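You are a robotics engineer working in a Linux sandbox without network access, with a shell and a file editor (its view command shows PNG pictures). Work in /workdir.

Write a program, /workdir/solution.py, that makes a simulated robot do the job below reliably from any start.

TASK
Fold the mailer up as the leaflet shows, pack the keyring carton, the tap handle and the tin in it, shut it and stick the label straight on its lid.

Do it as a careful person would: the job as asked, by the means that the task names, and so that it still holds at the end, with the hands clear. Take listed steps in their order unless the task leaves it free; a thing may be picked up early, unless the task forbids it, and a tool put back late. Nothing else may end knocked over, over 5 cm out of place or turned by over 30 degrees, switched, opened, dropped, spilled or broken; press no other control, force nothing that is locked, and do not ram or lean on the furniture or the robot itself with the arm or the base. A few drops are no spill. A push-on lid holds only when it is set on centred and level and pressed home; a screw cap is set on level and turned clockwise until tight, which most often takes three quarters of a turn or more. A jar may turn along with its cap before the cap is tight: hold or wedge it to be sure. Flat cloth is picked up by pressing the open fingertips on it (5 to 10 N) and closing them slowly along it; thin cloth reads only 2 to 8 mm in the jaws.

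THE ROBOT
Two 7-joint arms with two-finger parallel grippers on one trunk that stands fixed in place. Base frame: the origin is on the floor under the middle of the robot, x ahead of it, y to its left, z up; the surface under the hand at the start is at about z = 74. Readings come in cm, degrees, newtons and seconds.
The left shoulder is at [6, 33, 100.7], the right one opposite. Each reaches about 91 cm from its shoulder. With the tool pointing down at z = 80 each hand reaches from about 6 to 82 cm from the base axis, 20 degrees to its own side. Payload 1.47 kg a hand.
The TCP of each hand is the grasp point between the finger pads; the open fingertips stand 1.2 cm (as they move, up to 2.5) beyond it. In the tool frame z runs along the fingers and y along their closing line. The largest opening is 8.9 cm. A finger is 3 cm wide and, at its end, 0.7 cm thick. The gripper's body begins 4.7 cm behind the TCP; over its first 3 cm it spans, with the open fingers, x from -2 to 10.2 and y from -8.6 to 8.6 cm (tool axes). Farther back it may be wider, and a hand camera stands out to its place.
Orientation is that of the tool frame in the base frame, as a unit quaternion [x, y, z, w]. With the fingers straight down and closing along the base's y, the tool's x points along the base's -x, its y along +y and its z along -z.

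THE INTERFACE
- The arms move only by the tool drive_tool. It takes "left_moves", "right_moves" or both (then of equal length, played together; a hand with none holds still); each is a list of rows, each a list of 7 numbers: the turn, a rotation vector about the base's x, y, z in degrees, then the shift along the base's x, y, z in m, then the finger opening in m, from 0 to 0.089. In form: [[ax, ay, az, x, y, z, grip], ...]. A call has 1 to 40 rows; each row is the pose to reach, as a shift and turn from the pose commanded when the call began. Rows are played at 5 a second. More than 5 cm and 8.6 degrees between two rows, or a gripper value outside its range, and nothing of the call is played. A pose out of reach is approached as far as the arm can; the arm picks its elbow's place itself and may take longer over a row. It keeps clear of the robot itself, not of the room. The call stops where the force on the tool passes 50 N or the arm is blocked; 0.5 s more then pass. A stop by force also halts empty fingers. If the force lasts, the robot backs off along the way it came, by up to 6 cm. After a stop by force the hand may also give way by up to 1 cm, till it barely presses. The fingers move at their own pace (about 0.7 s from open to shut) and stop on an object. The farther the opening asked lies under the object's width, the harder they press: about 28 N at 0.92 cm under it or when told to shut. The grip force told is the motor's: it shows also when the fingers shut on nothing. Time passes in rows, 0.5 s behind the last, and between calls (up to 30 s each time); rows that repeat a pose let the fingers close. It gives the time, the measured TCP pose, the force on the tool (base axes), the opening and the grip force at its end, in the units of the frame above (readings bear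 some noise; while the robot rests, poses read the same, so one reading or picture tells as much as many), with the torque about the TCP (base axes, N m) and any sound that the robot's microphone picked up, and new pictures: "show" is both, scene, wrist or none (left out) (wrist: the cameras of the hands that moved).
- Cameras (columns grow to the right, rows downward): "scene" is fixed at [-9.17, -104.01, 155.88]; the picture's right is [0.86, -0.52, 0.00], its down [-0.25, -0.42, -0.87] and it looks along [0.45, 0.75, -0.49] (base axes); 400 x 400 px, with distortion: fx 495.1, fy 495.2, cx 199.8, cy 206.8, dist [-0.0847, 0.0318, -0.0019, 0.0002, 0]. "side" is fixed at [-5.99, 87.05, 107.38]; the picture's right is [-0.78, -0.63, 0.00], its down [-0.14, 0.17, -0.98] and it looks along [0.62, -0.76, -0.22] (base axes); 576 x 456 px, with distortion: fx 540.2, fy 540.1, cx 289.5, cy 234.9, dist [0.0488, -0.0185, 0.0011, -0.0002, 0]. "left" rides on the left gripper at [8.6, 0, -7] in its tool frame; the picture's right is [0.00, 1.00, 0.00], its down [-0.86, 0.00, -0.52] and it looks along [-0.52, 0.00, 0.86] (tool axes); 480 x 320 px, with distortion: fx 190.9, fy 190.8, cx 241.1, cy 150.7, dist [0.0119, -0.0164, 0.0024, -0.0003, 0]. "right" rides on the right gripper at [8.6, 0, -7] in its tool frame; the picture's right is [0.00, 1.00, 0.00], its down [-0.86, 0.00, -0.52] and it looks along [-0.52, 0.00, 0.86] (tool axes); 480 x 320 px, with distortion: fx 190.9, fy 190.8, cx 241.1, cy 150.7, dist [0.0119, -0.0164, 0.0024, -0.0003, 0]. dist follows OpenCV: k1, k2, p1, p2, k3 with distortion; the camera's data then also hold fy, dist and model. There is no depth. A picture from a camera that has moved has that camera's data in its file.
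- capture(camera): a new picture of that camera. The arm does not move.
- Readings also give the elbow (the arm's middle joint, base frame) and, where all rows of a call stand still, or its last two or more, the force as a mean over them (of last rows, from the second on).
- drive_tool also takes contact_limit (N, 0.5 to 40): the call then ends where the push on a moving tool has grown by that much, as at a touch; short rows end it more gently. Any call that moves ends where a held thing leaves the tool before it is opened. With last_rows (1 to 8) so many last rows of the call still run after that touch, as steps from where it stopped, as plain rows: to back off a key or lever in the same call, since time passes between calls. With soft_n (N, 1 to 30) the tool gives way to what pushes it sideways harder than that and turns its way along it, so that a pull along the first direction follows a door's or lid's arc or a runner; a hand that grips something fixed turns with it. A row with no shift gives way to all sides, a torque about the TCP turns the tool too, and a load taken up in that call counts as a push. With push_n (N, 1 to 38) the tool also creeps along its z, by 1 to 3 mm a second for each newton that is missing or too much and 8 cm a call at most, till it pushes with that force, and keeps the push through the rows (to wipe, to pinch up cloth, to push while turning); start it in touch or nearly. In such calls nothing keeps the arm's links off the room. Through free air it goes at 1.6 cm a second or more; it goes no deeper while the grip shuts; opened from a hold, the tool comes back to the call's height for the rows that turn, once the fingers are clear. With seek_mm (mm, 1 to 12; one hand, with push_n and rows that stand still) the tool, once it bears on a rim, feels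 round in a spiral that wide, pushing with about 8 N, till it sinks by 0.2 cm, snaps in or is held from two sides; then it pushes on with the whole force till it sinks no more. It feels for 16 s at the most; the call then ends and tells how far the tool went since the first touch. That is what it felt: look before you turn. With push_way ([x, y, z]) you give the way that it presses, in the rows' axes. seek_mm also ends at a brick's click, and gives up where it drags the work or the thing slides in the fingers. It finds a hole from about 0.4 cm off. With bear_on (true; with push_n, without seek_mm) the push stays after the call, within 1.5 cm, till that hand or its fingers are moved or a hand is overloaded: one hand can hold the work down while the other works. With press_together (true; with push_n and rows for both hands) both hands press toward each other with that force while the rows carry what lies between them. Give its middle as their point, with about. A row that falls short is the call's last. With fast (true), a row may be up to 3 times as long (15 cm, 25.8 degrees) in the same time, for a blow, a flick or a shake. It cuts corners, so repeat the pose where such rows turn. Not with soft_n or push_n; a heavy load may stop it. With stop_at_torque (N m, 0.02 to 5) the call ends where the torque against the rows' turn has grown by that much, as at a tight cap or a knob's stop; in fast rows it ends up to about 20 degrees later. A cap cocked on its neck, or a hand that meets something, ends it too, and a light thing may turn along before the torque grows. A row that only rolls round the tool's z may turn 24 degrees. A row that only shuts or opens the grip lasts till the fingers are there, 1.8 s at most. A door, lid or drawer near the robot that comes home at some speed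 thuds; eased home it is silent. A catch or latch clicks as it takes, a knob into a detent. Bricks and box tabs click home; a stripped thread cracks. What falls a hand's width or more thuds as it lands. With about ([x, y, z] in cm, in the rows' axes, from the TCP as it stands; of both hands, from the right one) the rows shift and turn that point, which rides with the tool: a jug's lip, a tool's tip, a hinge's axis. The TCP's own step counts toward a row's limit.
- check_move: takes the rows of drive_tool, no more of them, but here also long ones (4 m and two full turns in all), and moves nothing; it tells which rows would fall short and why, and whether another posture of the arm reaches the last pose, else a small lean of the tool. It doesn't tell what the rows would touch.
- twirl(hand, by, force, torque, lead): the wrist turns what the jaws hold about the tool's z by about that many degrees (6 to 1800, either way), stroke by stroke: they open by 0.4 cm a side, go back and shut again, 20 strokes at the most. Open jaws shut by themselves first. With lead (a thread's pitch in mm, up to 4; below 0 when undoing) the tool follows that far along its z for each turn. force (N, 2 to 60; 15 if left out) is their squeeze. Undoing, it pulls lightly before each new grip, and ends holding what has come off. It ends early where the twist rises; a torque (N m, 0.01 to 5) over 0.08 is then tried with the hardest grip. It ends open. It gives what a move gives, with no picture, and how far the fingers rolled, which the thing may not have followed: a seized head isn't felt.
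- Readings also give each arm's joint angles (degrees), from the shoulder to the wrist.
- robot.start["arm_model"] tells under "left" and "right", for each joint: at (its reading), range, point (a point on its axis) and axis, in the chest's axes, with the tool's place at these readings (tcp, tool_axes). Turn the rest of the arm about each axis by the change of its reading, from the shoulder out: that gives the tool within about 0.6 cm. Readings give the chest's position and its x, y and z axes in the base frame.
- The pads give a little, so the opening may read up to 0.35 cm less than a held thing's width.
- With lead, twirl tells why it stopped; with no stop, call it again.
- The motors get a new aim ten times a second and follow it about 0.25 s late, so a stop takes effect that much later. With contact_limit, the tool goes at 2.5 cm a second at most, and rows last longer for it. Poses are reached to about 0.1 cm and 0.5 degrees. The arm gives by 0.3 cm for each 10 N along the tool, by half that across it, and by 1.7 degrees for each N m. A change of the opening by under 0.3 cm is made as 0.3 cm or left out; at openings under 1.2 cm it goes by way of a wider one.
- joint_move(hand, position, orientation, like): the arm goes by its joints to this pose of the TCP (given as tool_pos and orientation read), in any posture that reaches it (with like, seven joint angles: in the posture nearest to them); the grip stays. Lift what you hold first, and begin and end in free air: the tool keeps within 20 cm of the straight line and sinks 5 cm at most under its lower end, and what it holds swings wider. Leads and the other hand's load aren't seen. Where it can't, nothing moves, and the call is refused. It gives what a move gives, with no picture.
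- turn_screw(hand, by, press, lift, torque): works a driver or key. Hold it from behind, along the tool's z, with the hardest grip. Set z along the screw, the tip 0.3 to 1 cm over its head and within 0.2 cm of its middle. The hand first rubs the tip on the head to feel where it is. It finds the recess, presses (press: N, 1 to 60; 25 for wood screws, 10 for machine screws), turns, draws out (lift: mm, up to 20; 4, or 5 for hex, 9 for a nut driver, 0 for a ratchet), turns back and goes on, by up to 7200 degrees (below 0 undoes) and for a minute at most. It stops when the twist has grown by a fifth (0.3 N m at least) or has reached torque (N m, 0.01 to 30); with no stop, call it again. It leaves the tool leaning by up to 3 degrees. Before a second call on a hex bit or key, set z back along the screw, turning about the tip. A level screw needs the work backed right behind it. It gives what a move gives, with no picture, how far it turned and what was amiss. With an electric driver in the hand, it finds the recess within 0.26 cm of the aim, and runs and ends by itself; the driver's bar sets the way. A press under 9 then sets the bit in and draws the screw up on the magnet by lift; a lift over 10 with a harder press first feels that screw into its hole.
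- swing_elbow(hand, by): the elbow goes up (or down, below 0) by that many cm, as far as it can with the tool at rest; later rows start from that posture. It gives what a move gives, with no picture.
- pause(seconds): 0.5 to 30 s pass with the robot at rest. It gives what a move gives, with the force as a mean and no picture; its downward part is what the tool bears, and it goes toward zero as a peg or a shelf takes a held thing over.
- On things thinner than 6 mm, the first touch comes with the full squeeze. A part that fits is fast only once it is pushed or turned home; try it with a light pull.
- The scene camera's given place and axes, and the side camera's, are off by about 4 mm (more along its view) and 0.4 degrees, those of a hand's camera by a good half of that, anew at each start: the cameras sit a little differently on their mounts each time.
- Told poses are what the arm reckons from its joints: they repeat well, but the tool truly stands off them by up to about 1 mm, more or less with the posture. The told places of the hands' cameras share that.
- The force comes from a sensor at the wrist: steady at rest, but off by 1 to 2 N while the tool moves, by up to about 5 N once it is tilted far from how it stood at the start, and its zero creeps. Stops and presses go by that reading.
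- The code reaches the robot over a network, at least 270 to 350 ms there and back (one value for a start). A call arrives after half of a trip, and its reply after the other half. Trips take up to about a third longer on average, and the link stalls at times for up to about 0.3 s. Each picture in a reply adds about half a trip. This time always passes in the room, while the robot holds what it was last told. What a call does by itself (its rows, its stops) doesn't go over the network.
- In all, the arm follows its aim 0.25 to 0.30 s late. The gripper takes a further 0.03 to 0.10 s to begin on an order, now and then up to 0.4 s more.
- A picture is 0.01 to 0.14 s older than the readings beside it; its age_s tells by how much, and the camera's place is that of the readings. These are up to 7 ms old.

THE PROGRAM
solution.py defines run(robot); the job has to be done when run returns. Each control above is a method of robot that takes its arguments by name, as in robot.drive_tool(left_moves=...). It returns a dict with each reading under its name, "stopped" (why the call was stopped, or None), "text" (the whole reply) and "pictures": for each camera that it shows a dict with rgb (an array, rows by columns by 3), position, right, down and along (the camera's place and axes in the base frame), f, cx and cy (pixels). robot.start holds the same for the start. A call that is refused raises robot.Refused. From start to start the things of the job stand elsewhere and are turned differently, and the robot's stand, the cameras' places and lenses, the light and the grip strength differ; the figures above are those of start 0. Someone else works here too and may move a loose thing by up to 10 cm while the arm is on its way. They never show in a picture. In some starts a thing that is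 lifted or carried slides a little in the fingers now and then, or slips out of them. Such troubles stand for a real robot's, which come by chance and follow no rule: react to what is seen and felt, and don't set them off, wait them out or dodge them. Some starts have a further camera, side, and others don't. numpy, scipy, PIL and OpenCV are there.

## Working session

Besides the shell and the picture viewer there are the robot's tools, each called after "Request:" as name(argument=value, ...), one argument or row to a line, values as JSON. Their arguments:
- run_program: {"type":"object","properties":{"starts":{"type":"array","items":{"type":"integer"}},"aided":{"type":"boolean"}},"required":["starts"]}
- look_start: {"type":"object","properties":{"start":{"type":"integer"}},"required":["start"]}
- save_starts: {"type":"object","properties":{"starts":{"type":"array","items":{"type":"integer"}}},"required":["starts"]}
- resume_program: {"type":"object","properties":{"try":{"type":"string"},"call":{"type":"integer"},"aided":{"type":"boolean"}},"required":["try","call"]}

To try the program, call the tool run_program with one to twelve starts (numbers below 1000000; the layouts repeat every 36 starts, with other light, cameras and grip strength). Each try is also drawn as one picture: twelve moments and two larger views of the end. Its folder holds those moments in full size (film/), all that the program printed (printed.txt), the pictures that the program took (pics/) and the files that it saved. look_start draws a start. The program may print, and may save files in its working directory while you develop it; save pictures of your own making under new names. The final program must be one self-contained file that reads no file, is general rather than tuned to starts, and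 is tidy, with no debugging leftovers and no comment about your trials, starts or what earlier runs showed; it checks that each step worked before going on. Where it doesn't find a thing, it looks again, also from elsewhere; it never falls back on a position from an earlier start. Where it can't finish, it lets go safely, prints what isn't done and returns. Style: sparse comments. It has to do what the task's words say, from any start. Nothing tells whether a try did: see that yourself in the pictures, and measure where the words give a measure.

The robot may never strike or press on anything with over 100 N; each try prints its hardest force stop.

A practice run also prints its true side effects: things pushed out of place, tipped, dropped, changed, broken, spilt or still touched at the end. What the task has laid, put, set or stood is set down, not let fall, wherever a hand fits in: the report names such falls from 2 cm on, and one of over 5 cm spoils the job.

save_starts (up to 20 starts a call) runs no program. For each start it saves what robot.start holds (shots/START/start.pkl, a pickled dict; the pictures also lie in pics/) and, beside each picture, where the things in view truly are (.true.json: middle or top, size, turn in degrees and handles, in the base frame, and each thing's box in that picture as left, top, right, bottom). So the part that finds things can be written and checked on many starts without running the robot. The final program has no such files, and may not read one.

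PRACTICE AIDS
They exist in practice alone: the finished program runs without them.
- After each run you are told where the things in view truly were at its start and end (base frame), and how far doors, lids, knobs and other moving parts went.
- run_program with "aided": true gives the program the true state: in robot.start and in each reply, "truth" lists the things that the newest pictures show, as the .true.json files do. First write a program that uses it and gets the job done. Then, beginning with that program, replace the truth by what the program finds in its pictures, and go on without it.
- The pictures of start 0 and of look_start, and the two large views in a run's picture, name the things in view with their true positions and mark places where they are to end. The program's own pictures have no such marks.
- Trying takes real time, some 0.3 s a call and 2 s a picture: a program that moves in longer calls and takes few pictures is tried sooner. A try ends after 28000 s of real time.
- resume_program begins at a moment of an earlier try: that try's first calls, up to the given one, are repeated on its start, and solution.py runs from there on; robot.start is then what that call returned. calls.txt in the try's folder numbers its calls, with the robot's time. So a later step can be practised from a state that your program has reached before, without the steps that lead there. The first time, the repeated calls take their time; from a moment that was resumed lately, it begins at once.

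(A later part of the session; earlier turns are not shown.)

```bash
cd /workdir && sed -n 1385,1880p solution.py
```

```text
def overhead(s, point, h=20):
    """A pose from which the hand's camera sees the point, past the fingers."""
    away = point[:2] - SHOULDER[s]
    return backed(Frame(point, bearing(away) / 2, point[2]).tip([0, 0, 0], tool(s, 0, 90, ramp(norm(away), 52, 78, 0, 32))), h)


class Job:
    def __init__(self, robot):
        self.arms = Arms(robot)
        self.eyes = Eyes(self.arms)
        self.state, self.items, self.label, self.edge = None, {}, None, None
        self.holds, self.locked, self.folding = dict.fromkeys(HAND), set(), False

    @property
    def box(self): return Box(self.state)
    def others(self, item): return [placed(other.outline, F) for other, F in self.items.items() if other is not item]

    # Moving

    def home(self, s):
        if not self.folding:
            return np.array([52, 26 * s, TABLE + 38]), tool(s, 38, 90), 0
        p, R, grip = Frame(self.state[:2], np.clip(wrap(self.state[2]), -25, 25)).tip([-8, 20 * s, 23], tool(s, 40, 45))
        return np.r_[max(p[0], 35), p[1:]], R, grip

    def travel(self, s, way):
        x, y, _ = self.arms.cmd[s][0]
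        self.arms.prepare(s, way, np.array([np.clip(x, 35, 50), s * max(s * y, 24), TABLE + 36]))

    def ready(self, s, B, *stages):
        """Turns the hand where it stands, in a posture that suits the stages."""
        way = rehearse(self.arms, B, s, stages)
        first = turned(self.arms.cmd[s], way[0])
        self.travel(s, [first, *between(first, way[0]), *way])
        return way[0]

    def begin(self, s, B, *stages):
        self.arms.go(s, [self.ready(s, B, *stages)])

    def move(self, s, pose):
        return self.attempt(self.travel, s, [pose])

    def go_home(self, s):
        self.travel(s, [self.home(s)])

    def finish(self, s):
        self.arms.go(s, away_from(self.arms.cmd[s]))
        self.go_home(s)

    def work(self, s, *stages, frame=None):
        B = frame or self.box
        self.begin(s, B, *stages)
        for stage in stages:
            stage(self.arms, B, s)
        self.finish(s)

    def room_for(self, s, *stages, frame=None):
        return min(self.arms.room(s, rehearse(self.arms, frame or self.box, s, stages)), 10)

    def handy_work(self, stage, frame):
        self.work(max((-1, 1), key=lambda s: self.room_for(s, stage, frame=frame)), stage, frame=frame)

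    def hold(self, s, holder):
        """Has hand s hold the mailer, and frees the other. A half-raised lid would tip the blank if both let go."""
        for _ in range(3):
            B = self.box
            if self.holds[s]:
                held, at = self.holds[s]
                if held is holder and norm(at.o - B.o) < 1.3 and abs(at.yaw - B.yaw) < 5:
                    return
                if held is hold_base and holder is hold_side:
                    self.hold(-s, hold_side)
                else:
                    self.let_go(s)
            if self.holds[-s] and holder is not hold_side:
                self.let_go(-s)
            self.begin(s, B, holder)
            holder(self.arms, B, s)
            self.holds[s] = holder, B
            if self.holds[-s]:
                self.let_go(-s)
            self.look({'front': 90} if holder is hold_front else {})
        raise Trouble("the mailer doesn't stay where it is held")

    def let_go(self, s):
        A, wider = self.arms, 0.8 if self.holds[s] and self.holds[s][0] is hold_wall else 2.5
        self.holds[s] = None
        if norm(tip_of(A.cmd[s]) - tip_of(self.home(s))) > 6 and A.cmd[s][0][2] < TABLE + 30:
            if A.cmd[s][2] < A.opening(s) - 0.1:
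                A.go(s, [A.shifted(s, 0, min(A.opening(s) + wider, 8.9))], dwell=2)
            A.go(s, [A.shifted(s, 1.5 * UP), *away_from(A.shifted(s, 1.5 * UP))])
        self.go_home(s)

    def free_hands(self):
        self.arms.loaded = False
        for s in sorted(HAND, key=lambda s: bool(self.holds[s])):
            for _ in range(3):
                try:
                    self.let_go(s)
                    break
                except Trouble as trouble:
                    print(f'Drawing back: {trouble}')

    def attempt(self, action, *arguments):
        try:
            action(*arguments)
            return True
        except (Trouble, self.arms.robot.Refused) as trouble:
            print(f'Trouble: {trouble}')
            self.free_hands()
            return False

    # Looking

    def survey(self):
        A, E = self.arms, self.eyes
        for x, y in ((52, 24), (42, 36), (60, 20)):
            for s in sorted(HAND, key=lambda s: s * A.cmd[s][0][1]):
                self.move(s, (np.array([x, y * s, TABLE + 38]), tool(s, 0, 90), 0))
            views = [E.take(name) for name in HAND.values()]
            self.free_hands()
            views += [E.take(name) for name in HAND.values()]
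            self.state, self.edge = E.find_blank([E.take('scene')] + views), E.table_edge(views)
            if self.state is not None:
                break
        else:
            raise Unfinished("the mailer wasn't found")
        table = Plan((self.edge, -65), (55, 130), 0.4)
        near = Plan((self.edge, -60), (42, 70), 0.4)
        score, self.label = max((E.find_label(view, near, self.edge) for view in views[1::2]), key=lambda found: found[0])
        if score < 0.9:
            self.seek_label()
        for chain in A.chains.values():
            chain.feeder = self.label.at([4.5, 0, 0])[:2]
        for item in ITEMS:
            score, F = max((E.find_item(item, view, table, self.edge, self.state, self.label) for view in views[::2]), key=lambda found: found[0])
            self.items[item] = F
            if score < 0.7:
                self.seek(item)
        known = [placed(outline, self.box) for outline in BLANK] + [placed(item.outline, F) for item, F in self.items.items()]
        return Layout(A, self.edge, E.table_end(views[0], self.edge), self.label, E.find_leaflet(views[0], ROOM, known))

    def lookouts(self, s, last, z):
        """Looks from over the place where a thing was last, then from elsewhere: yields each view with the area to search."""
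        near = [(last.o + shift, last.o, 20, 15) for shift in ([0, 0, 0], [-7, 5 * s, 4])]
        far = [np.array([x, y * s, z]) for y in (30, 45, 12) for x in (self.edge + 12, self.edge + 30)]
        for over, middle, height, radius in near + [(place, place, 30, 24) for place in far]:
            pose = overhead(s, over, height)
            if s * (pose[0] - self.arms.cmd[-s][0])[1] < 26:
                self.move(-s, (np.array([45, -42 * s, TABLE + 38]), tool(-s, 20, 90), 0))
            if self.move(s, pose):
                yield self.eyes.take(HAND[s]), around(middle, radius, radius / 60)

    def seek(self, item):
        for retry in range(3):
            for k, (view, plan) in enumerate(self.lookouts(1, self.items[item], TABLE)):
                score, F = self.eyes.find_item(item, view, plan, self.edge, self.state, self.label, self.others(item))
                if score > 0.56:
                    close = k < 2 and norm(F.o - self.items[item].o) < 6
                    self.items[item] = self.eyes.fit_item(item, view, F)[0]
                    if close or retry == 2:
                        return
                    break
        raise Unfinished(f"the {item.name} wasn't found")

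    def seek_label(self):
        for retry in range(3):
            for k, (view, plan) in enumerate(self.lookouts(-1, self.label, LABEL_Z)):
                score, F = self.eyes.find_label(view, plan, self.edge)
                if score > 0.75:
                    close = k < 2 and norm(F.o - self.label.o) < 6
                    self.label = self.eyes.fit_label(view, F)[0]
                    if close or retry == 2:
                        return
                    break
        raise Unfinished("the label wasn't found")

    def look(self, expected=None):
        """Finds how the mailer stands now; expected are the angles at which creases that were worked on should rest."""
        for rise in (0, 8, 16):
            state = self.eyes.track([self.eyes.take(name) for name in HAND.values()], self.state, expected or {})
            if state is not None:
                self.state = state
                return
            self.free_hands()
            for s in HAND:
                self.move(s, backed(self.home(s), rise))
        raise Unfinished('the mailer was lost from sight')

    # Making room

    def slide(self, poses, z, spots, force):
        """Takes a thing through the poses (x, y, yaw) by pressing on it; spots tells where, for each hand."""
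        lengths = np.cumsum(np.r_[0, norm(np.diff(poses, axis=0) * [1, 1, 0.25]) + 1e-6])
        marks = lengths[-1] * (1 - cos(np.linspace(0, 180, min(int(lengths[-1] / 0.9) + 8, 40)))) / 2
        poses = np.stack([np.interp(marks, lengths, part) for part in poses.T], 1)
        paths = {s: np.c_[carried([spot], poses)[:, 0], np.full(len(poses), z)] for s, spot in spots.items()}
        for s in paths:
            self.begin(s, None, lambda A, *_: slide(A, paths, force))
        slide(self.arms, paths, force)

    def drag(self, item, spot):
        F = self.items[item]
        self.slide(np.array([[*F.o[:2], 0], [*spot, 0]]), TABLE + item.thick, {1: (0, 0)}, 7)
        self.items[item] = Frame(spot, F.yaw)
        self.arms.go(1, away_from(self.arms.cmd[1]))

    def shove(self, route):
        """Slides the blank along the route, as far as one stroke goes. The fingers slip, so they go farther than it."""
        way = route - route[0]
        more = 1.35 + 0.5 / max(apart(route[0], route[-1]), 1)
        stroke = route[0] + more * way[np.minimum.accumulate((np.abs(way[:, 2]) <= 52) & (norm(way[:, :2]) <= 18))]
        across = ray(90 - (stroke[0, 2] + stroke[-1, 2]) / 2)
        self.slide(stroke, TABLE + CARD, {s: 10 * s * across for s in HAND}, 15)
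        for s in HAND:
            self.finish(s)

    def room_at(self, pose, lead):
        """The room of the arms in the most awkward stages, if the blank lies at the pose; it creeps away as it is worked on."""
        B = Box(np.r_[pose + [0.7, 0, 0], np.zeros(len(CREASES))])
        stages = (lead, lift_back), (lead, lift_front), (-1, hold_side), (-1, fold_back_ear), (1, fold_back_ear), (1, fold_wing)
        return min(self.room_for(s, stage, frame=B) for s, stage in stages)

    def work_place(self, layout):
        """The pose for the folding, the hand that is to lead, and the arms' room there."""
        tried, best = [], (np.inf,)
        for cost, pose, lead in layout.work_places(self.state[:3], self.items):
            if cost < best[0] and len(tried) < 12 and all(apart(pose, other) > 2 or lead != s for other, s in tried):
                tried.append((pose, lead))
                room = self.room_at(pose, lead)
                best = min(best, (cost + 0.5 * np.clip(9 - room, 0, 20), pose, lead, room), key=lambda choice: choice[0])
        return best[1:]

    def make_room(self):
        """Brings the blank and the items to where the folding can be done; returns the hand that is to lead."""
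        layout = self.survey()
        goal, lead, room = self.work_place(layout)
        drags, nudges, fresh, there = 0, 0, None, False
        for _ in range(36):
            now = self.state[:3].copy()
            if not there and apart(now, goal) < 5:
                faults = layout.faults(np.array([now, goal]), lead, 0.8)
                there = nudges > 3 or (faults[0] < faults[1] + 0.1 and self.room_at(now, lead) > min(room, 7) - 2)
            goal = now if there else goal
            route = layout.route(now, goal, self.items)
            drag = layout.next_drag(now, goal, lead, route, self.items) if drags < 9 else None
            if drag:
                if fresh is drag[0]:
                    drags += 1
                    self.attempt(self.drag, *drag)
                fresh = drag[0]
                self.seek(fresh)
            elif there:
                self.state[2] = wrap(self.state[2])
                return lead
            else:
                fresh, nudges = None, nudges + (apart(now, goal) < 5)
                self.free_hands()
                self.attempt(self.shove, route)
                self.find_blank()
        raise Unfinished("the mailer couldn't be brought within reach")

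    def find_blank(self):
        state = self.eyes.find_blank([self.eyes.take(name) for name in HAND.values()])
        if state is None:
            self.survey()
        else:
            self.state = state

    # Folding

    def held_work(self, s, holder, stage):
        self.hold(-s, holder)
        self.work(s, stage)

    def bend(self, s, holder, stage, expected):
        self.attempt(self.held_work, s, holder, stage)
        self.look(expected)

    def settle(self, wants):
        """Works on the first lack that wants() tells of, until there is none; it asks for less as tries go on."""
        tries = Counter()
        while lacks := [want for want in wants() if self.box.angles[want[0]] < want[1] * (1 - 0.07 * tries[want[:2]])]:
            crease, least, action, *arguments = lacks[0]
            tries[crease, least] += 1
            if tries[crease, least] > 4:
                raise Unfinished(f"the crease {crease} doesn't stay bent")
            action(*arguments)

    def wall_wants(self, lead):
        """In their order: (crease, least angle, what to do about it)."""
        angles, bend = self.box.angles, self.bend
        if angles['back'] < 45:
            yield 'front', 19, bend, lead, hold_base, lift_front, {'front': 31}
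        if angles['outer', -lead] < 25:
            yield 'back', 16, bend, lead, hold_base, lift_back, {'back': 25}
            if max(angles['back ear', s] for s in HAND) < 45:
                yield 'back', 83, bend, lead, hold_side, fold_back, {'back': 95, ('back ear', 1): -30, ('back ear', -1): -30}
            for s in (lead, -lead):
                yield ('back ear', s), 76, bend, s, hold_side, fold_back_ear, {('back ear', s): 90, 'back': 75}
            yield 'back', 84, bend, -lead, hold_side, square_back, {'back': 92}
            yield 'front', 58, bend, -lead, hold_side, fold_front, {'front': 72}
        for s in (-lead, lead):
            if angles['outer', s] < 25:
                yield ('front ear', s), 78, bend, s, hold_front, fold_front_ear, {('front ear', s): 92}
            if s not in self.locked:
                yield ('inner', s), np.inf, self.side, s

    def lock_side(self, s):
        self.hold(-s, hold_front)
        rise = [right_side] if side_rolled(self.box, s) else [roll_side] if side_raised(self.box, s) else [lift_side, roll_side]
        self.work(s, *rise, close_side, seat_side)

    def side(self, s):
        """The tab clicks into its slot; without that hold the side springs back."""
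        self.arms.heard, stood = '', self.box.angles['outer', s] > 84
        self.attempt(self.lock_side, s)
        if 'click' not in self.arms.heard:
            self.look({('outer', s): 50, ('top', s): 55, ('inner', s): 48, ('wing', s): self.box.angles['wing', s]})
            if not stood or self.box.angles['outer', s] < 84:
                return
        self.locked.add(s)
        for name, angle in (('outer', 90), ('top', 94), ('inner', 85), ('front ear', 90), ('back ear', 90)):
            self.state[SLOT[name, s]] = angle
        self.look({'back': 90})

    def fold_tray(self):
        lead = self.make_room()
        self.folding = True
        self.free_hands()
        self.find_blank()
        self.settle(partial(self.wall_wants, lead))
        self.free_hands()

    # Packing

    def carry_in(self, item, floor):
        A, B, F = self.arms, self.box, self.items[item]
        turns = [wrap(F.yaw + a - B.yaw - item.turn) for a in (0, 180)] if item.period else [0, 30, -30, 60, -60, 90]
        gaps, fingers = ROOM.gaps(self.others(item)), grid((-1.5, 0, 1.5), np.outer((1, -1), item.width / 2 + np.array([0.5, 1.8])).ravel())

        def stages(F): return lambda A, _, s: pick_up(A, F, s, item), partial(bring, item=item, F=F), partial(stow, item=item, floor=floor)

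        def merit(F):
            near = np.interp(ROOM.read(gaps, placed(fingers, F)).min(), (-1, 0.8, 3), (0, 12, 14))
            return min(A.room(1, rehearse(A, B, 1, stages(F))), 12) - 0.02 * abs(F.yaw - B.yaw - item.turn) + near
        F = max((Frame(F.o, B.yaw + item.turn + turn) for turn in turns), key=merit)
        self.begin(1, B, *stages(F))
        try:
            pick_up(A, F, 1, item)
            bring(A, B, 1, item, F)
            stow(A, B, 1, item, floor, self.slid(item))
        except Trouble:
            if A.loaded and A.opening(1) > item.width - item.squeeze + 0.4:
                put_back(A, B, 1, item, F)
            elif (np.abs(B.local(A.cmd[1][0])[:2]) < [4, 7]).all():
                return
            raise

    def slid(self, item):
        """How far the held item lies off the fingers' middle, along u and v. A round one can't be held far off it."""
        B = self.box
        held = Frame(B.at([0, 28, 0]), B.yaw + item.turn, TABLE + 2.5)
        off, clear = self.eyes.held_off(item, self.eyes.take('left'), held, self.edge) if item.period else (0, 1)
        if abs(off) > 1.5 or clear < 0.6:
            raise Trouble(f'the {item.name} lies off centre in the fingers')
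        return off * ray(item.turn)

    def pack(self):
        floor = CARD
        for item in ITEMS:
            for _ in range(5):
                self.seek(item)
                done = self.attempt(self.carry_in, item, floor)
                self.free_hands()
                self.look()
                if done:
                    break
            else:
                raise Unfinished(f"the {item.name} couldn't be packed")
            floor += item.thick
            del self.items[item]

    # Shutting

    def close_lid(self):
        B = self.box
        if B.angles['flap'] > 88 and B.angles['lid'] > 50:
            return self.handy_work(press_lid, B)

        def stages(s): return lambda A, *_: tuck_flap(A, B, s), lambda A, *_: press_lid(A, B, -s)
        s = max((-1, 1), key=lambda s: min(self.room_for(hand, *stages(s)) for hand in HAND))
        for hand in (-s, s):
            self.begin(hand, B, *stages(s))
        tuck_flap(self.arms, B, s)
        self.finish(s)
        self.look({'lid': 63, 'flap': 106})
        if self.box.angles['flap'] < 88:
            raise Trouble('the flap is not behind the front wall')
        press_lid(self.arms, self.box, -s)
        self.finish(-s)

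    def lid_wants(self):
        for s in HAND:
            yield ('wing', s), 84, self.bend, s, hold_wall, fold_wing, {('wing', s): 93}
        s = max((-1, 1), key=lambda s: self.room_for(s, fold_flap))
        yield 'flap', 30, self.bend, s, hold_wall, fold_flap, {'flap': 44, 'lid': 3}

    def shut(self):
        self.settle(self.lid_wants)
        self.free_hands()
        self.look({name: self.box.angles[name] for name in ('lid', 'flap')})
        for _ in range(4):
            self.look({'lid': 91, 'flap': 90} if self.attempt(self.close_lid) else {'lid': 25, 'flap': 65})
            if self.box.angles['lid'] > 72:
                self.state[[SLOT['lid'], SLOT['flap']]] = 91, 90
                return
        raise Unfinished("the lid doesn't stay shut")

    # Labelling

    def label_place(self, turn=0):
        B = Frame(self.state[:2], self.state[2] + turn)
        return Frame(B.at([0.2, -1.9, 0]), B.yaw, TABLE + 7)

    def label_stages(self, swing):
        return lambda A, _, s: peel_label(A, self.label, s, swing), partial(lay_label, swing=swing), partial(leave_label, swing=swing)

    def label_grasp(self):
        """The swing of the hand about the label's corner, and the turn of the box, with which the arm can do it."""
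        best = -np.inf, 0, 0
        for turn in (0, 20, 40, 60):
            for swing in (30, 15, 45, 0, 60, 75, 88):
                room = self.room_for(-1, *self.label_stages(swing), frame=self.label_place(turn))
                best = max(best, (room, swing, turn), key=lambda choice: choice[0])
                if room >= 7:
                    return swing, turn
        return best[1:]

    def turn_box(self, turn):
        self.slide(self.state[:3] + np.linspace(0, [0, 0, 1.2 * turn], 13), TABLE + 6.8, {s: (0, 8 * s) for s in HAND}, 8)
        self.state[2] += turn
        for s in HAND:
            self.finish(s)

    def stick_label(self, swing):
        A, F = self.arms, self.label_place()
        stages = self.label_stages(swing)
        pin = self.ready(1, F, pin_label)
        self.begin(-1, F, *stages)
        for stage in stages[:2]:
            stage(A, F, -1)
        A.go(1, [pin])
        pin_label(A, F, 1)
        stages[2](A, F, -1)
        self.finish(-1)
        self.let_go(1)

    def put_label(self):
        for _ in range(3):
            self.seek_label()
            for _ in range(3):
                swing, turn = self.label_grasp()
                if not turn:
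                    break
                self.free_hands()
                self.attempt(self.turn_box, turn)
                self.look()
            self.attempt(self.stick_label, swing)
            self.look()
            if self.label_on_lid():
                self.attempt(self.handy_work, smooth_label, self.label_place())
                return
        raise Unfinished("the label isn't on the lid")

    def label_on_lid(self):
        goal = self.label_place()
        F, found = self.eyes.fit_label(self.eyes.take('right'), goal, (2, 1.5, 1, 0.6, 0.3, 0.3))
        return found > 0.4


def run(robot):
    job = Job(robot)
    steps = [('folding the mailer', job.fold_tray), ('packing', job.pack),
             ('shutting the lid', job.shut), ('labelling', job.put_label)]
    for k, (_, step) in enumerate(steps):
        try:
            step()
        except (Unfinished, Trouble, robot.Refused) as reason:
            job.free_hands()
            print(f"Stopped, because {reason}. Not done: {', '.join(name for name, _ in steps[k:])}.")
            return
    print('The mailer is packed, shut and labelled.')
```

Request:
run_program(
  starts=[500,501,502,503,504,505,506,507,508,509,510,511],
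)

```text
start 500: the program ran to its end; ended at 967 s after 432 calls; force stops 0; side effects: none; picture: runs/076_start500/film.png
truly, at the start (base frame, cm): mailer middle [50.2, 11.0, 74.1], turned -129.0 degrees; keyring carton middle [68.2, 42.8, 74.8], turned -146.0 degrees; mailer inside top [50.5, 10.8, 74.3], turned -129.0 degrees; tap handle middle [42.4, 39.1, 74.9], turned -132.0 degrees; tin middle [54.4, 45.1, 74.9], turned -103.0 degrees; label middle [53.6, -33.4, 81.6], turned -87.0 degrees; mailer right outer wall middle [42.1, 1.1, 74.1], turned to -0.0 degrees (shut 90.0, open 0.0); mailer right back ear middle [49.6, -3.0, 74.1], turned to 0.0 degrees (shut 90.0, open 0.0); mailer right wall top middle [39.8, -1.8, 74.1], turned to -0.0 degrees (shut 90.0, open 0.0); mailer right inner wall middle [37.5, -4.6, 74.1], turned to -0.0 degrees (shut 90.0, open 0.0); mailer back wall middle [56.8, 5.6, 74.1], turned to -0.0 degrees (shut 90.0, open 0.0); mailer right front ear middle [36.5, 7.6, 74.1], turned to -0.0 degrees (shut 90.0, open 0.0); mailer right lid wing middle [56.5, -8.0, 74.1], turned to 0.0 degrees (shut 90.0, open 0.0); mailer front wall middle [43.6, 16.4, 74.1], turned to 0.0 degrees (shut 90.0, open 0.0); mailer lid middle [63.3, 0.3, 74.1], turned to -0.0 degrees (shut 90.0, open 0.0); mailer left back ear middle [63.8, 14.4, 74.1], turned to 0.0 degrees (shut 90.0, open 0.0)
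truly, at the end (base frame, cm): mailer middle [49.3, 12.7, 74.1], turned -82.0 degrees; keyring carton middle [50.0, 12.5, 75.1], turned -172.0 degrees; mailer inside top [49.7, 12.7, 74.3], turned -82.0 degrees; tap handle middle [48.6, 12.5, 78.7], turned -84.0 degrees; tin middle [49.1, 12.3, 76.9], turned -99.0 degrees; label middle [49.7, 10.7, 80.9], turned -79.0 degrees; mailer left wall top middle [48.0, 21.6, 80.9], turned to 92.9 degrees (shut 90.0, open 0.0); mailer right wall top middle [50.5, 3.7, 80.9], turned to 92.1 degrees (shut 90.0, open 0.0); mailer left front ear middle [45.1, 21.2, 77.4], turned to 89.5 degrees (shut 90.0, open 0.0); mailer right front ear middle [47.6, 3.3, 77.4], turned to 89.5 degrees (shut 90.0, open 0.0); mailer left outer wall middle [48.0, 21.9, 77.6], turned to 89.6 degrees (shut 90.0, open 0.0); mailer left lid wing middle [48.3, 20.8, 78.2], turned to 91.3 degrees (shut 90.0, open 0.0); mailer right outer wall middle [50.5, 3.4, 77.6], turned to 89.6 degrees (shut 90.0, open 0.0); mailer left inner wall middle [48.1, 21.2, 77.6], turned to 86.5 degrees (shut 90.0, open 0.0); mailer right lid wing middle [50.6, 4.7, 78.2], turned to 92.9 degrees (shut 90.0, open 0.0); mailer right inner wall middle [50.4, 4.1, 77.6], turned to 87.2 degrees (shut 90.0, open 0.0)
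truly, parts that move: mailer right outer wall turns from 90 (shut) to 0 (open) degrees: -0 at the start, -0.2 to 90.4 on the way, 89.6 at the end; mailer right back ear turns from 90 (shut) to 0 (open) degrees: 0 at the start, -73.1 to 158.7 on the way, 89.5 at the end; mailer right wall top turns from 90 (shut) to 0 (open) degrees: -0 at the start, -1 to 99.1 on the way, 92.1 at the end; mailer right inner wall turns from 90 (shut) to 0 (open) degrees: -0 at the start, -0 to 109.5 on the way, 87.2 at the end; mailer back wall turns from 90 (shut) to 0 (open) degrees: -0 at the start, -0 to 161 on the way, 91.1 at the end; mailer right front ear turns from 90 (shut) to 0 (open) degrees: -0 at the start, -0 to 172 on the way, 89.5 at the end; mailer right lid wing turns from 90 (shut) to 0 (open) degrees: 0 at the start, 0 to 166.4 on the way, 92.9 at the end; mailer front wall turns from 90 (shut) to 0 (open) degrees: 0 at the start, 0 to 130.4 on the way, 89.3 at the end
The mailer is packed, shut and labelled.

start 501: the program ran to its end; ended at 1084 s after 499 calls; force stops 1, the hardest at 50 N; side effects: none; picture: runs/076_start501/film.png
truly, at the start (base frame, cm): mailer middle [55.2, 9.1, 74.1], turned -108.0 degrees; keyring carton middle [44.5, 32.4, 74.8], turned 10.0 degrees; mailer inside top [55.6, 9.0, 74.3], turned -108.0 degrees; tap handle middle [76.6, 33.9, 74.9], turned 133.0 degrees; tin middle [57.1, 40.0, 74.9], turned -171.0 degrees; label middle [49.9, -34.2, 81.6], turned -104.0 degrees; mailer right inner wall middle [48.9, -10.0, 74.1], turned to -0.0 degrees (shut 90.0, open 0.0); mailer right wall top middle [50.0, -6.6, 74.1], turned to -0.0 degrees (shut 90.0, open 0.0); mailer right outer wall middle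 [51.2, -3.0, 74.1], turned to -0.0 degrees (shut 90.0, open 0.0); mailer right front ear middle [43.7, 1.0, 74.1], turned to -0.0 degrees (shut 90.0, open 0.0); mailer right back ear middle [59.6, -4.3, 74.1], turned to 0.0 degrees (shut 90.0, open 0.0); mailer front wall middle [47.1, 11.8, 74.1], turned to 0.0 degrees (shut 90.0, open 0.0); mailer right lid wing middle [67.9, -6.4, 74.1], turned to 0.0 degrees (shut 90.0, open 0.0); mailer back wall middle [63.3, 6.4, 74.1], turned to -0.0 degrees (shut 90.0, open 0.0); mailer left front ear middle [50.8, 22.4, 74.1], turned to -0.0 degrees (shut 90.0, open 0.0); label feeder middle [55.8, -35.6, 77.7], turned -104.0 degrees
truly, at the end (base frame, cm): mailer middle [47.2, 10.5, 74.1], turned -79.0 degrees; keyring carton middle [47.9, 10.4, 75.1], turned 10.0 degrees; mailer inside top [47.6, 10.5, 74.3], turned -79.0 degrees; tap handle middle [46.6, 10.4, 78.7], turned 103.0 degrees; tin middle [46.9, 10.3, 76.9], turned -169.0 degrees; label middle [47.8, 8.6, 80.9], turned -80.0 degrees; mailer left wall top middle [45.5, 19.3, 80.9], turned to 93.4 degrees (shut 90.0, open 0.0); mailer right wall top middle [48.8, 1.6, 80.9], turned to 91.8 degrees (shut 90.0, open 0.0); mailer left front ear middle [42.6, 18.8, 77.4], turned to 89.5 degrees (shut 90.0, open 0.0); mailer right front ear middle [45.9, 1.1, 77.4], turned to 89.5 degrees (shut 90.0, open 0.0); mailer left outer wall middle [45.5, 19.7, 77.6], turned to 89.6 degrees (shut 90.0, open 0.0); mailer left lid wing middle [45.9, 18.5, 78.2], turned to 91.7 degrees (shut 90.0, open 0.0); mailer right outer wall middle [48.9, 1.3, 77.6], turned to 89.6 degrees (shut 90.0, open 0.0); mailer right lid wing middle [48.9, 2.5, 78.2], turned to 90.8 degrees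 (shut 90.0, open 0.0); mailer left inner wall middle [45.6, 19.0, 77.6], turned to 86.0 degrees (shut 90.0, open 0.0); mailer right inner wall middle [48.7, 2.0, 77.6], turned to 87.6 degrees (shut 90.0, open 0.0)
truly, parts that move: mailer right inner wall turns from 90 (shut) to 0 (open) degrees: -0 at the start, -0 to 109.3 on the way, 87.6 at the end; mailer right wall top turns from 90 (shut) to 0 (open) degrees: -0 at the start, -1 to 99 on the way, 91.8 at the end; mailer right outer wall turns from 90 (shut) to 0 (open) degrees: -0 at the start, -0.6 to 90.4 on the way, 89.6 at the end; mailer right front ear turns from 90 (shut) to 0 (open) degrees: -0 at the start, -0 to 172 on the way, 89.5 at the end; mailer right back ear turns from 90 (shut) to 0 (open) degrees: 0 at the start, -66.3 to 161.1 on the way, 89.5 at the end; mailer front wall turns from 90 (shut) to 0 (open) degrees: 0 at the start, 0 to 131.5 on the way, 89.3 at the end; mailer right lid wing turns from 90 (shut) to 0 (open) degrees: 0 at the start, 0 to 165.2 on the way, 90.8 at the end; mailer back wall turns from 90 (shut) to 0 (open) degrees: -0 at the start, -0 to 158.8 on the way, 91.1 at the end
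Trouble: stopped in row 5 (right hand): the force on the tool passed its limit at 50 N (the readings are from after the stop); the commanded pose is now the measured one
Trouble: stopped in row 14 (left hand): the held thing left the tool; the commanded pose is now the measured one
The mailer is packed, shut and labelled.

start 502: the program ran to its end; ended at 1072 s after 498 calls; force stops 1, the hardest at 50 N; side effects: none; picture: runs/076_start502/film.png
truly, at the start (base frame, cm): mailer middle [47.6, 9.4, 74.1], turned -116.0 degrees; keyring carton middle [72.6, 41.0, 74.8], turned -171.0 degrees; mailer inside top [48.0, 9.3, 74.3], turned -116.0 degrees; tap handle middle [58.4, 44.9, 74.9], turned -45.0 degrees; tin middle [44.2, 38.9, 74.9], turned -38.0 degrees; label middle [65.1, -20.4, 81.6], turned -125.0 degrees; mailer right back ear middle [50.3, -4.4, 74.1], turned to 0.0 degrees (shut 90.0, open 0.0); mailer right outer wall middle [42.1, -2.1, 74.1], turned to -0.0 degrees (shut 90.0, open 0.0); mailer right wall top middle [40.4, -5.4, 74.1], turned to -0.0 degrees (shut 90.0, open 0.0); mailer right inner wall middle [38.9, -8.7, 74.1], turned to -0.0 degrees (shut 90.0, open 0.0); mailer right lid wing middle [58.2, -7.5, 74.1], turned to 0.0 degrees (shut 90.0, open 0.0); mailer right front ear middle [35.1, 2.9, 74.1], turned to -0.0 degrees (shut 90.0, open 0.0); mailer back wall middle [55.3, 5.7, 74.1], turned to -0.0 degrees (shut 90.0, open 0.0); mailer lid middle [62.9, 2.1, 74.1], turned to -0.0 degrees (shut 90.0, open 0.0); mailer front wall middle [39.9, 13.1, 74.1], turned to 0.0 degrees (shut 90.0, open 0.0); mailer tuck flap middle [70.1, -1.4, 74.1], turned to -0.0 degrees (shut 90.0, open 0.0)
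truly, at the end (base frame, cm): mailer middle [46.5, 2.4, 74.1], turned -93.0 degrees; keyring carton middle [47.1, 2.0, 75.1], turned 177.0 degrees; mailer inside top [46.9, 2.4, 74.3], turned -93.0 degrees; tap handle middle [45.9, 2.1, 78.7], turned -95.0 degrees; tin middle [46.2, 2.1, 76.9], turned -36.0 degrees; label middle [46.7, 0.3, 80.9], turned -93.0 degrees; mailer left wall top middle [47.0, 11.4, 80.9], turned to 93.6 degrees (shut 90.0, open 0.0); mailer right wall top middle [46.1, -6.6, 80.9], turned to 92.2 degrees (shut 90.0, open 0.0); mailer left front ear middle [44.1, 11.6, 77.4], turned to 89.5 degrees (shut 90.0, open 0.0); mailer right front ear middle [43.1, -6.4, 77.4], turned to 89.5 degrees (shut 90.0, open 0.0); mailer left outer wall middle [47.0, 11.8, 77.6], turned to 89.6 degrees (shut 90.0, open 0.0); mailer left lid wing middle [47.2, 10.4, 78.2], turned to 94.2 degrees (shut 90.0, open 0.0); mailer left inner wall middle [47.0, 11.0, 77.6], turned to 85.8 degrees (shut 90.0, open 0.0); mailer right outer wall middle [46.0, -6.9, 77.6], turned to 89.6 degrees (shut 90.0, open 0.0); mailer right lid wing middle [46.3, -5.7, 78.2], turned to 91.1 degrees (shut 90.0, open 0.0); mailer right inner wall middle [46.1, -6.2, 77.6], turned to 87.2 degrees (shut 90.0, open 0.0)
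truly, parts that move: mailer right back ear turns from 90 (shut) to 0 (open) degrees: 0 at the start, -74.2 to 159.1 on the way, 89.5 at the end; mailer right outer wall turns from 90 (shut) to 0 (open) degrees: -0 at the start, -0.1 to 90.4 on the way, 89.6 at the end; mailer right wall top turns from 90 (shut) to 0 (open) degrees: -0 at the start, -0.9 to 99 on the way, 92.2 at the end; mailer right inner wall turns from 90 (shut) to 0 (open) degrees: -0 at the start, -0 to 109 on the way, 87.2 at the end; mailer right lid wing turns from 90 (shut) to 0 (open) degrees: 0 at the start, 0 to 165.5 on the way, 91.1 at the end; mailer right front ear turns from 90 (shut) to 0 (open) degrees: -0 at the start, -0 to 170.4 on the way, 89.5 at the end; mailer back wall turns from 90 (shut) to 0 (open) degrees: -0 at the start, -0 to 161.3 on the way, 91.1 at the end; mailer lid turns from 90 (shut) to 0 (open) degrees: -0 at the start, -3.5 to 91.5 on the way, 91.5 at the end
Trouble: stopped in row 4 (right hand): the force on the tool passed its limit at 50 N (the readings are from after the stop); the commanded pose is now the measured one
Trouble: the inner wall does not go down
The mailer is packed, shut and labelled.

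start 503: the program ran to its end; ended at 1129 s after 526 calls; force stops 0; side effects: none; picture: runs/076_start503/film.png
truly, at the start (base frame, cm): mailer middle [56.0, -12.9, 74.1], turned -102.0 degrees; keyring carton middle [74.3, 12.4, 74.8], turned -136.0 degrees; mailer inside top [56.4, -13.0, 74.3], turned -102.0 degrees; tap handle middle [55.4, 22.2, 74.9], turned -75.0 degrees; tin middle [46.3, 15.3, 74.9], turned 63.0 degrees; label middle [71.9, -47.3, 81.6], turned -51.0 degrees; mailer right front ear middle [45.5, -22.2, 74.1], turned to -0.0 degrees (shut 90.0, open 0.0); mailer right outer wall middle [53.4, -25.4, 74.1], turned to -0.0 degrees (shut 90.0, open 0.0); mailer right wall top middle [52.6, -29.1, 74.1], turned to -0.0 degrees (shut 90.0, open 0.0); mailer right inner wall middle [51.8, -32.6, 74.1], turned to -0.0 degrees (shut 90.0, open 0.0); mailer front wall middle [47.7, -11.2, 74.1], turned to 0.0 degrees (shut 90.0, open 0.0); mailer right back ear middle [61.9, -25.7, 74.1], turned to 0.0 degrees (shut 90.0, open 0.0); mailer back wall middle [64.4, -14.7, 74.1], turned to -0.0 degrees (shut 90.0, open 0.0); mailer right lid wing middle [70.3, -26.9, 74.1], turned to 0.0 degrees (shut 90.0, open 0.0); mailer left front ear middle [50.1, -0.2, 74.1], turned to -0.0 degrees (shut 90.0, open 0.0); mailer left outer wall middle [58.6, -0.5, 74.1], turned to -0.0 degrees (shut 90.0, open 0.0)
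truly, at the end (base frame, cm): mailer middle [52.1, 11.9, 74.1], turned -89.0 degrees; keyring carton middle [52.7, 11.9, 75.1], turned -179.0 degrees; mailer inside top [52.5, 11.9, 74.3], turned -89.0 degrees; tap handle middle [51.4, 12.2, 78.7], turned -92.0 degrees; tin middle [51.8, 11.9, 76.9], turned 61.0 degrees; label middle [71.9, -47.3, 81.6], turned -51.0 degrees; mailer right lid wing middle [54.7, 3.8, 85.8], turned to 90.9 degrees (shut 90.0, open 0.0); mailer left lid wing middle [54.3, 20.2, 85.8], turned to 89.4 degrees (shut 90.0, open 0.0); mailer right wall top middle [52.3, 2.9, 80.9], turned to 92.4 degrees (shut 90.0, open 0.0); mailer left wall top middle [51.9, 21.0, 80.9], turned to 93.0 degrees (shut 90.0, open 0.0); mailer tuck flap middle [54.5, 12.0, 92.9], turned to 48.0 degrees (shut 90.0, open 0.0); mailer right front ear middle [49.4, 2.9, 77.4], turned to 89.5 degrees (shut 90.0, open 0.0); mailer left front ear middle [49.0, 20.9, 77.4], turned to 89.5 degrees (shut 90.0, open 0.0); mailer right outer wall middle [52.3, 2.6, 77.6], turned to 89.6 degrees (shut 90.0, open 0.0); mailer left outer wall middle [51.9, 21.3, 77.6], turned to 89.6 degrees (shut 90.0, open 0.0); mailer right inner wall middle [52.3, 3.3, 77.6], turned to 87.0 degrees (shut 90.0, open 0.0)
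truly, parts that move: mailer right front ear turns from 90 (shut) to 0 (open) degrees: -0 at the start, -0 to 172 on the way, 89.5 at the end; mailer right outer wall turns from 90 (shut) to 0 (open) degrees: -0 at the start, -0.2 to 90.4 on the way, 89.6 at the end; mailer right wall top turns from 90 (shut) to 0 (open) degrees: -0 at the start, -1 to 99.1 on the way, 92.4 at the end; mailer right inner wall turns from 90 (shut) to 0 (open) degrees: -0 at the start, -0 to 110.1 on the way, 87 at the end; mailer front wall turns from 90 (shut) to 0 (open) degrees: 0 at the start, 0 to 130.3 on the way, 90.1 at the end; mailer right back ear turns from 90 (shut) to 0 (open) degrees: 0 at the start, -73.1 to 161.4 on the way, 89.5 at the end; mailer back wall turns from 90 (shut) to 0 (open) degrees: -0 at the start, -0 to 161 on the way, 90.3 at the end; mailer right lid wing turns from 90 (shut) to 0 (open) degrees: 0 at the start, 0 to 164.8 on the way, 90.9 at the end
Trouble: there was nothing to press on
Trouble: the keyring carton does not go down into the box
Trouble: the left arm fell short
Trouble: the left arm fell short
Trouble: the left arm fell short
Trouble: the left arm fell short
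Stopped, because the lid doesn't stay shut. Not done: shutting the lid, labelling.

start 504: the program ran to its end; ended at 1046 s after 483 calls; force stops 1, the hardest at 50 N; side effects: none; picture: runs/076_start504/film.png
truly, at the start (base frame, cm): mailer middle [41.9, -0.4, 74.1], turned -100.0 degrees; keyring carton middle [64.9, 17.5, 74.8], turned 1.0 degrees; mailer inside top [42.3, -0.4, 74.3], turned -100.0 degrees; tap handle middle [52.5, 32.3, 74.9], turned 118.0 degrees; tin middle [35.6, 27.1, 74.9], turned 21.0 degrees; label middle [54.5, -34.6, 81.6], turned -61.0 degrees; mailer right back ear middle [48.2, -12.9, 74.1], turned to 0.0 degrees (shut 90.0, open 0.0); mailer right lid wing middle [56.7, -13.8, 74.1], turned to 0.0 degrees (shut 90.0, open 0.0); mailer back wall middle [50.3, -1.8, 74.1], turned to -0.0 degrees (shut 90.0, open 0.0); mailer lid middle [58.6, -3.3, 74.1], turned to -0.0 degrees (shut 90.0, open 0.0); mailer right outer wall middle [39.7, -12.9, 74.1], turned to -0.0 degrees (shut 90.0, open 0.0); mailer right wall top middle [39.0, -16.6, 74.1], turned to -0.0 degrees (shut 90.0, open 0.0); mailer tuck flap middle [66.5, -4.6, 74.1], turned to -0.0 degrees (shut 90.0, open 0.0); mailer right inner wall middle [38.4, -20.2, 74.1], turned to -0.0 degrees (shut 90.0, open 0.0); label feeder middle [59.9, -31.7, 77.7], turned -61.0 degrees; mailer left lid wing middle [60.3, 7.3, 74.1], turned to 0.0 degrees (shut 90.0, open 0.0)
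truly, at the end (base frame, cm): mailer middle [44.2, 8.5, 74.1], turned -85.0 degrees; keyring carton middle [44.8, 8.5, 75.1], turned 5.0 degrees; mailer inside top [44.6, 8.6, 74.3], turned -85.0 degrees; tap handle middle [43.6, 8.6, 78.7], turned 98.0 degrees; tin middle [44.0, 8.4, 76.9], turned 6.0 degrees; label middle [44.5, 6.5, 80.9], turned -84.0 degrees; mailer left wall top middle [43.3, 17.5, 80.9], turned to 93.5 degrees (shut 90.0, open 0.0); mailer right wall top middle [45.0, -0.4, 80.9], turned to 92.1 degrees (shut 90.0, open 0.0); mailer left front ear middle [40.4, 17.2, 77.4], turned to 89.5 degrees (shut 90.0, open 0.0); mailer left outer wall middle [43.3, 17.9, 77.6], turned to 89.6 degrees (shut 90.0, open 0.0); mailer left lid wing middle [43.6, 16.6, 78.2], turned to 93.2 degrees (shut 90.0, open 0.0); mailer left inner wall middle [43.3, 17.1, 77.6], turned to 85.9 degrees (shut 90.0, open 0.0); mailer right outer wall middle [45.0, -0.8, 77.6], turned to 89.6 degrees (shut 90.0, open 0.0); mailer right lid wing middle [45.1, 0.6, 78.2], turned to 93.5 degrees (shut 90.0, open 0.0); mailer right inner wall middle [45.0, -0.1, 77.6], turned to 87.3 degrees (shut 90.0, open 0.0); mailer left back ear middle [46.1, 17.8, 77.4], turned to 89.5 degrees (shut 90.0, open 0.0)
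truly, parts that move: mailer right back ear turns from 90 (shut) to 0 (open) degrees: 0 at the start, -71.5 to 159.5 on the way, 89.5 at the end; mailer right lid wing turns from 90 (shut) to 0 (open) degrees: 0 at the start, 0 to 167.1 on the way, 93.5 at the end; mailer back wall turns from 90 (shut) to 0 (open) degrees: -0 at the start, -0 to 160.5 on the way, 91.1 at the end; mailer lid turns from 90 (shut) to 0 (open) degrees: -0 at the start, -3.1 to 91.5 on the way, 91.5 at the end; mailer right outer wall turns from 90 (shut) to 0 (open) degrees: -0 at the start, -0.5 to 90.4 on the way, 89.6 at the end; mailer right wall top turns from 90 (shut) to 0 (open) degrees: -0 at the start, -1 to 97.9 on the way, 92.1 at the end; mailer tuck flap turns from 90 (shut) to 0 (open) degrees: -0 at the start, -0 to 116.5 on the way, 88.1 at the end; mailer right inner wall turns from 90 (shut) to 0 (open) degrees: -0 at the start, -0 to 109.5 on the way, 87.3 at the end
Trouble: stopped in row 17 (left hand): the force on the tool passed its limit at 50 N (the readings are from after the stop); the commanded pose is now the measured one
The mailer is packed, shut and labelled.

start 505: the program ran to its end; ended at 1076 s after 485 calls; force stops 1, the hardest at 50 N; side effects: none; picture: runs/076_start505/film.png
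truly, at the start (base frame, cm): mailer middle [46.5, -10.5, 74.1], turned -90.0 degrees; keyring carton middle [53.1, 44.8, 74.8], turned -97.0 degrees; mailer inside top [46.9, -10.5, 74.3], turned -90.0 degrees; tap handle middle [60.2, 21.6, 74.9], turned -161.0 degrees; tin middle [42.0, 24.7, 74.9], turned -23.0 degrees; label middle [62.3, -32.5, 81.6], turned -116.0 degrees; mailer front wall middle [38.0, -10.6, 74.1], turned to 0.0 degrees (shut 90.0, open 0.0); mailer right front ear middle [38.2, -21.8, 74.1], turned to -0.0 degrees (shut 90.0, open 0.0); mailer right outer wall middle [46.6, -23.2, 74.1], turned to -0.0 degrees (shut 90.0, open 0.0); mailer right wall top middle [46.7, -27.0, 74.1], turned to -0.0 degrees (shut 90.0, open 0.0); mailer back wall middle [55.1, -10.4, 74.1], turned to -0.0 degrees (shut 90.0, open 0.0); mailer right back ear middle [55.0, -21.7, 74.1], turned to 0.0 degrees (shut 90.0, open 0.0); mailer right inner wall middle [46.7, -30.6, 74.1], turned to -0.0 degrees (shut 90.0, open 0.0); mailer left front ear middle [38.0, 0.7, 74.1], turned to -0.0 degrees (shut 90.0, open 0.0); mailer left outer wall middle [46.4, 2.3, 74.1], turned to -0.0 degrees (shut 90.0, open 0.0); mailer left inner wall middle [46.3, 9.6, 74.1], turned to -0.0 degrees (shut 90.0, open 0.0)
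truly, at the end (base frame, cm): mailer middle [46.0, 1.4, 74.1], turned -94.0 degrees; keyring carton middle [46.6, 1.2, 75.1], turned 176.0 degrees; mailer inside top [46.4, 1.3, 74.3], turned -94.0 degrees; tap handle middle [45.6, 1.0, 78.7], turned -96.0 degrees; tin middle [45.8, 1.2, 76.9], turned -21.0 degrees; label middle [46.2, -0.4, 80.9], turned -93.0 degrees; mailer right wall top middle [45.4, -7.6, 80.9], turned to 92.4 degrees (shut 90.0, open 0.0); mailer left wall top middle [46.6, 10.4, 80.9], turned to 93.1 degrees (shut 90.0, open 0.0); mailer right front ear middle [42.5, -7.4, 77.4], turned to 89.5 degrees (shut 90.0, open 0.0); mailer left front ear middle [43.7, 10.6, 77.4], turned to 89.5 degrees (shut 90.0, open 0.0); mailer right outer wall middle [45.4, -8.0, 77.6], turned to 89.6 degrees (shut 90.0, open 0.0); mailer left outer wall middle [46.6, 10.7, 77.6], turned to 89.6 degrees (shut 90.0, open 0.0); mailer right lid wing middle [45.7, -6.6, 78.2], turned to 94.8 degrees (shut 90.0, open 0.0); mailer left lid wing middle [46.7, 9.3, 78.2], turned to 94.7 degrees (shut 90.0, open 0.0); mailer right inner wall middle [45.4, -7.2, 77.6], turned to 87.0 degrees (shut 90.0, open 0.0); mailer left inner wall middle [46.6, 10.0, 77.6], turned to 86.3 degrees (shut 90.0, open 0.0)
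truly, parts that move: mailer front wall turns from 90 (shut) to 0 (open) degrees: 0 at the start, 0 to 129 on the way, 89.3 at the end; mailer right front ear turns from 90 (shut) to 0 (open) degrees: -0 at the start, -0 to 172 on the way, 89.5 at the end; mailer right outer wall turns from 90 (shut) to 0 (open) degrees: -0 at the start, -0 to 90.4 on the way, 89.6 at the end; mailer right wall top turns from 90 (shut) to 0 (open) degrees: -0 at the start, -0.9 to 99.1 on the way, 92.4 at the end; mailer back wall turns from 90 (shut) to 0 (open) degrees: -0 at the start, -0 to 159.7 on the way, 91.1 at the end; mailer right back ear turns from 90 (shut) to 0 (open) degrees: 0 at the start, -66.5 to 164.5 on the way, 89.5 at the end; mailer right inner wall turns from 90 (shut) to 0 (open) degrees: -0 at the start, -0 to 109.2 on the way, 87 at the end; mailer left front ear turns from 90 (shut) to 0 (open) degrees: -0 at the start, -0 to 168 on the way, 89.5 at the end
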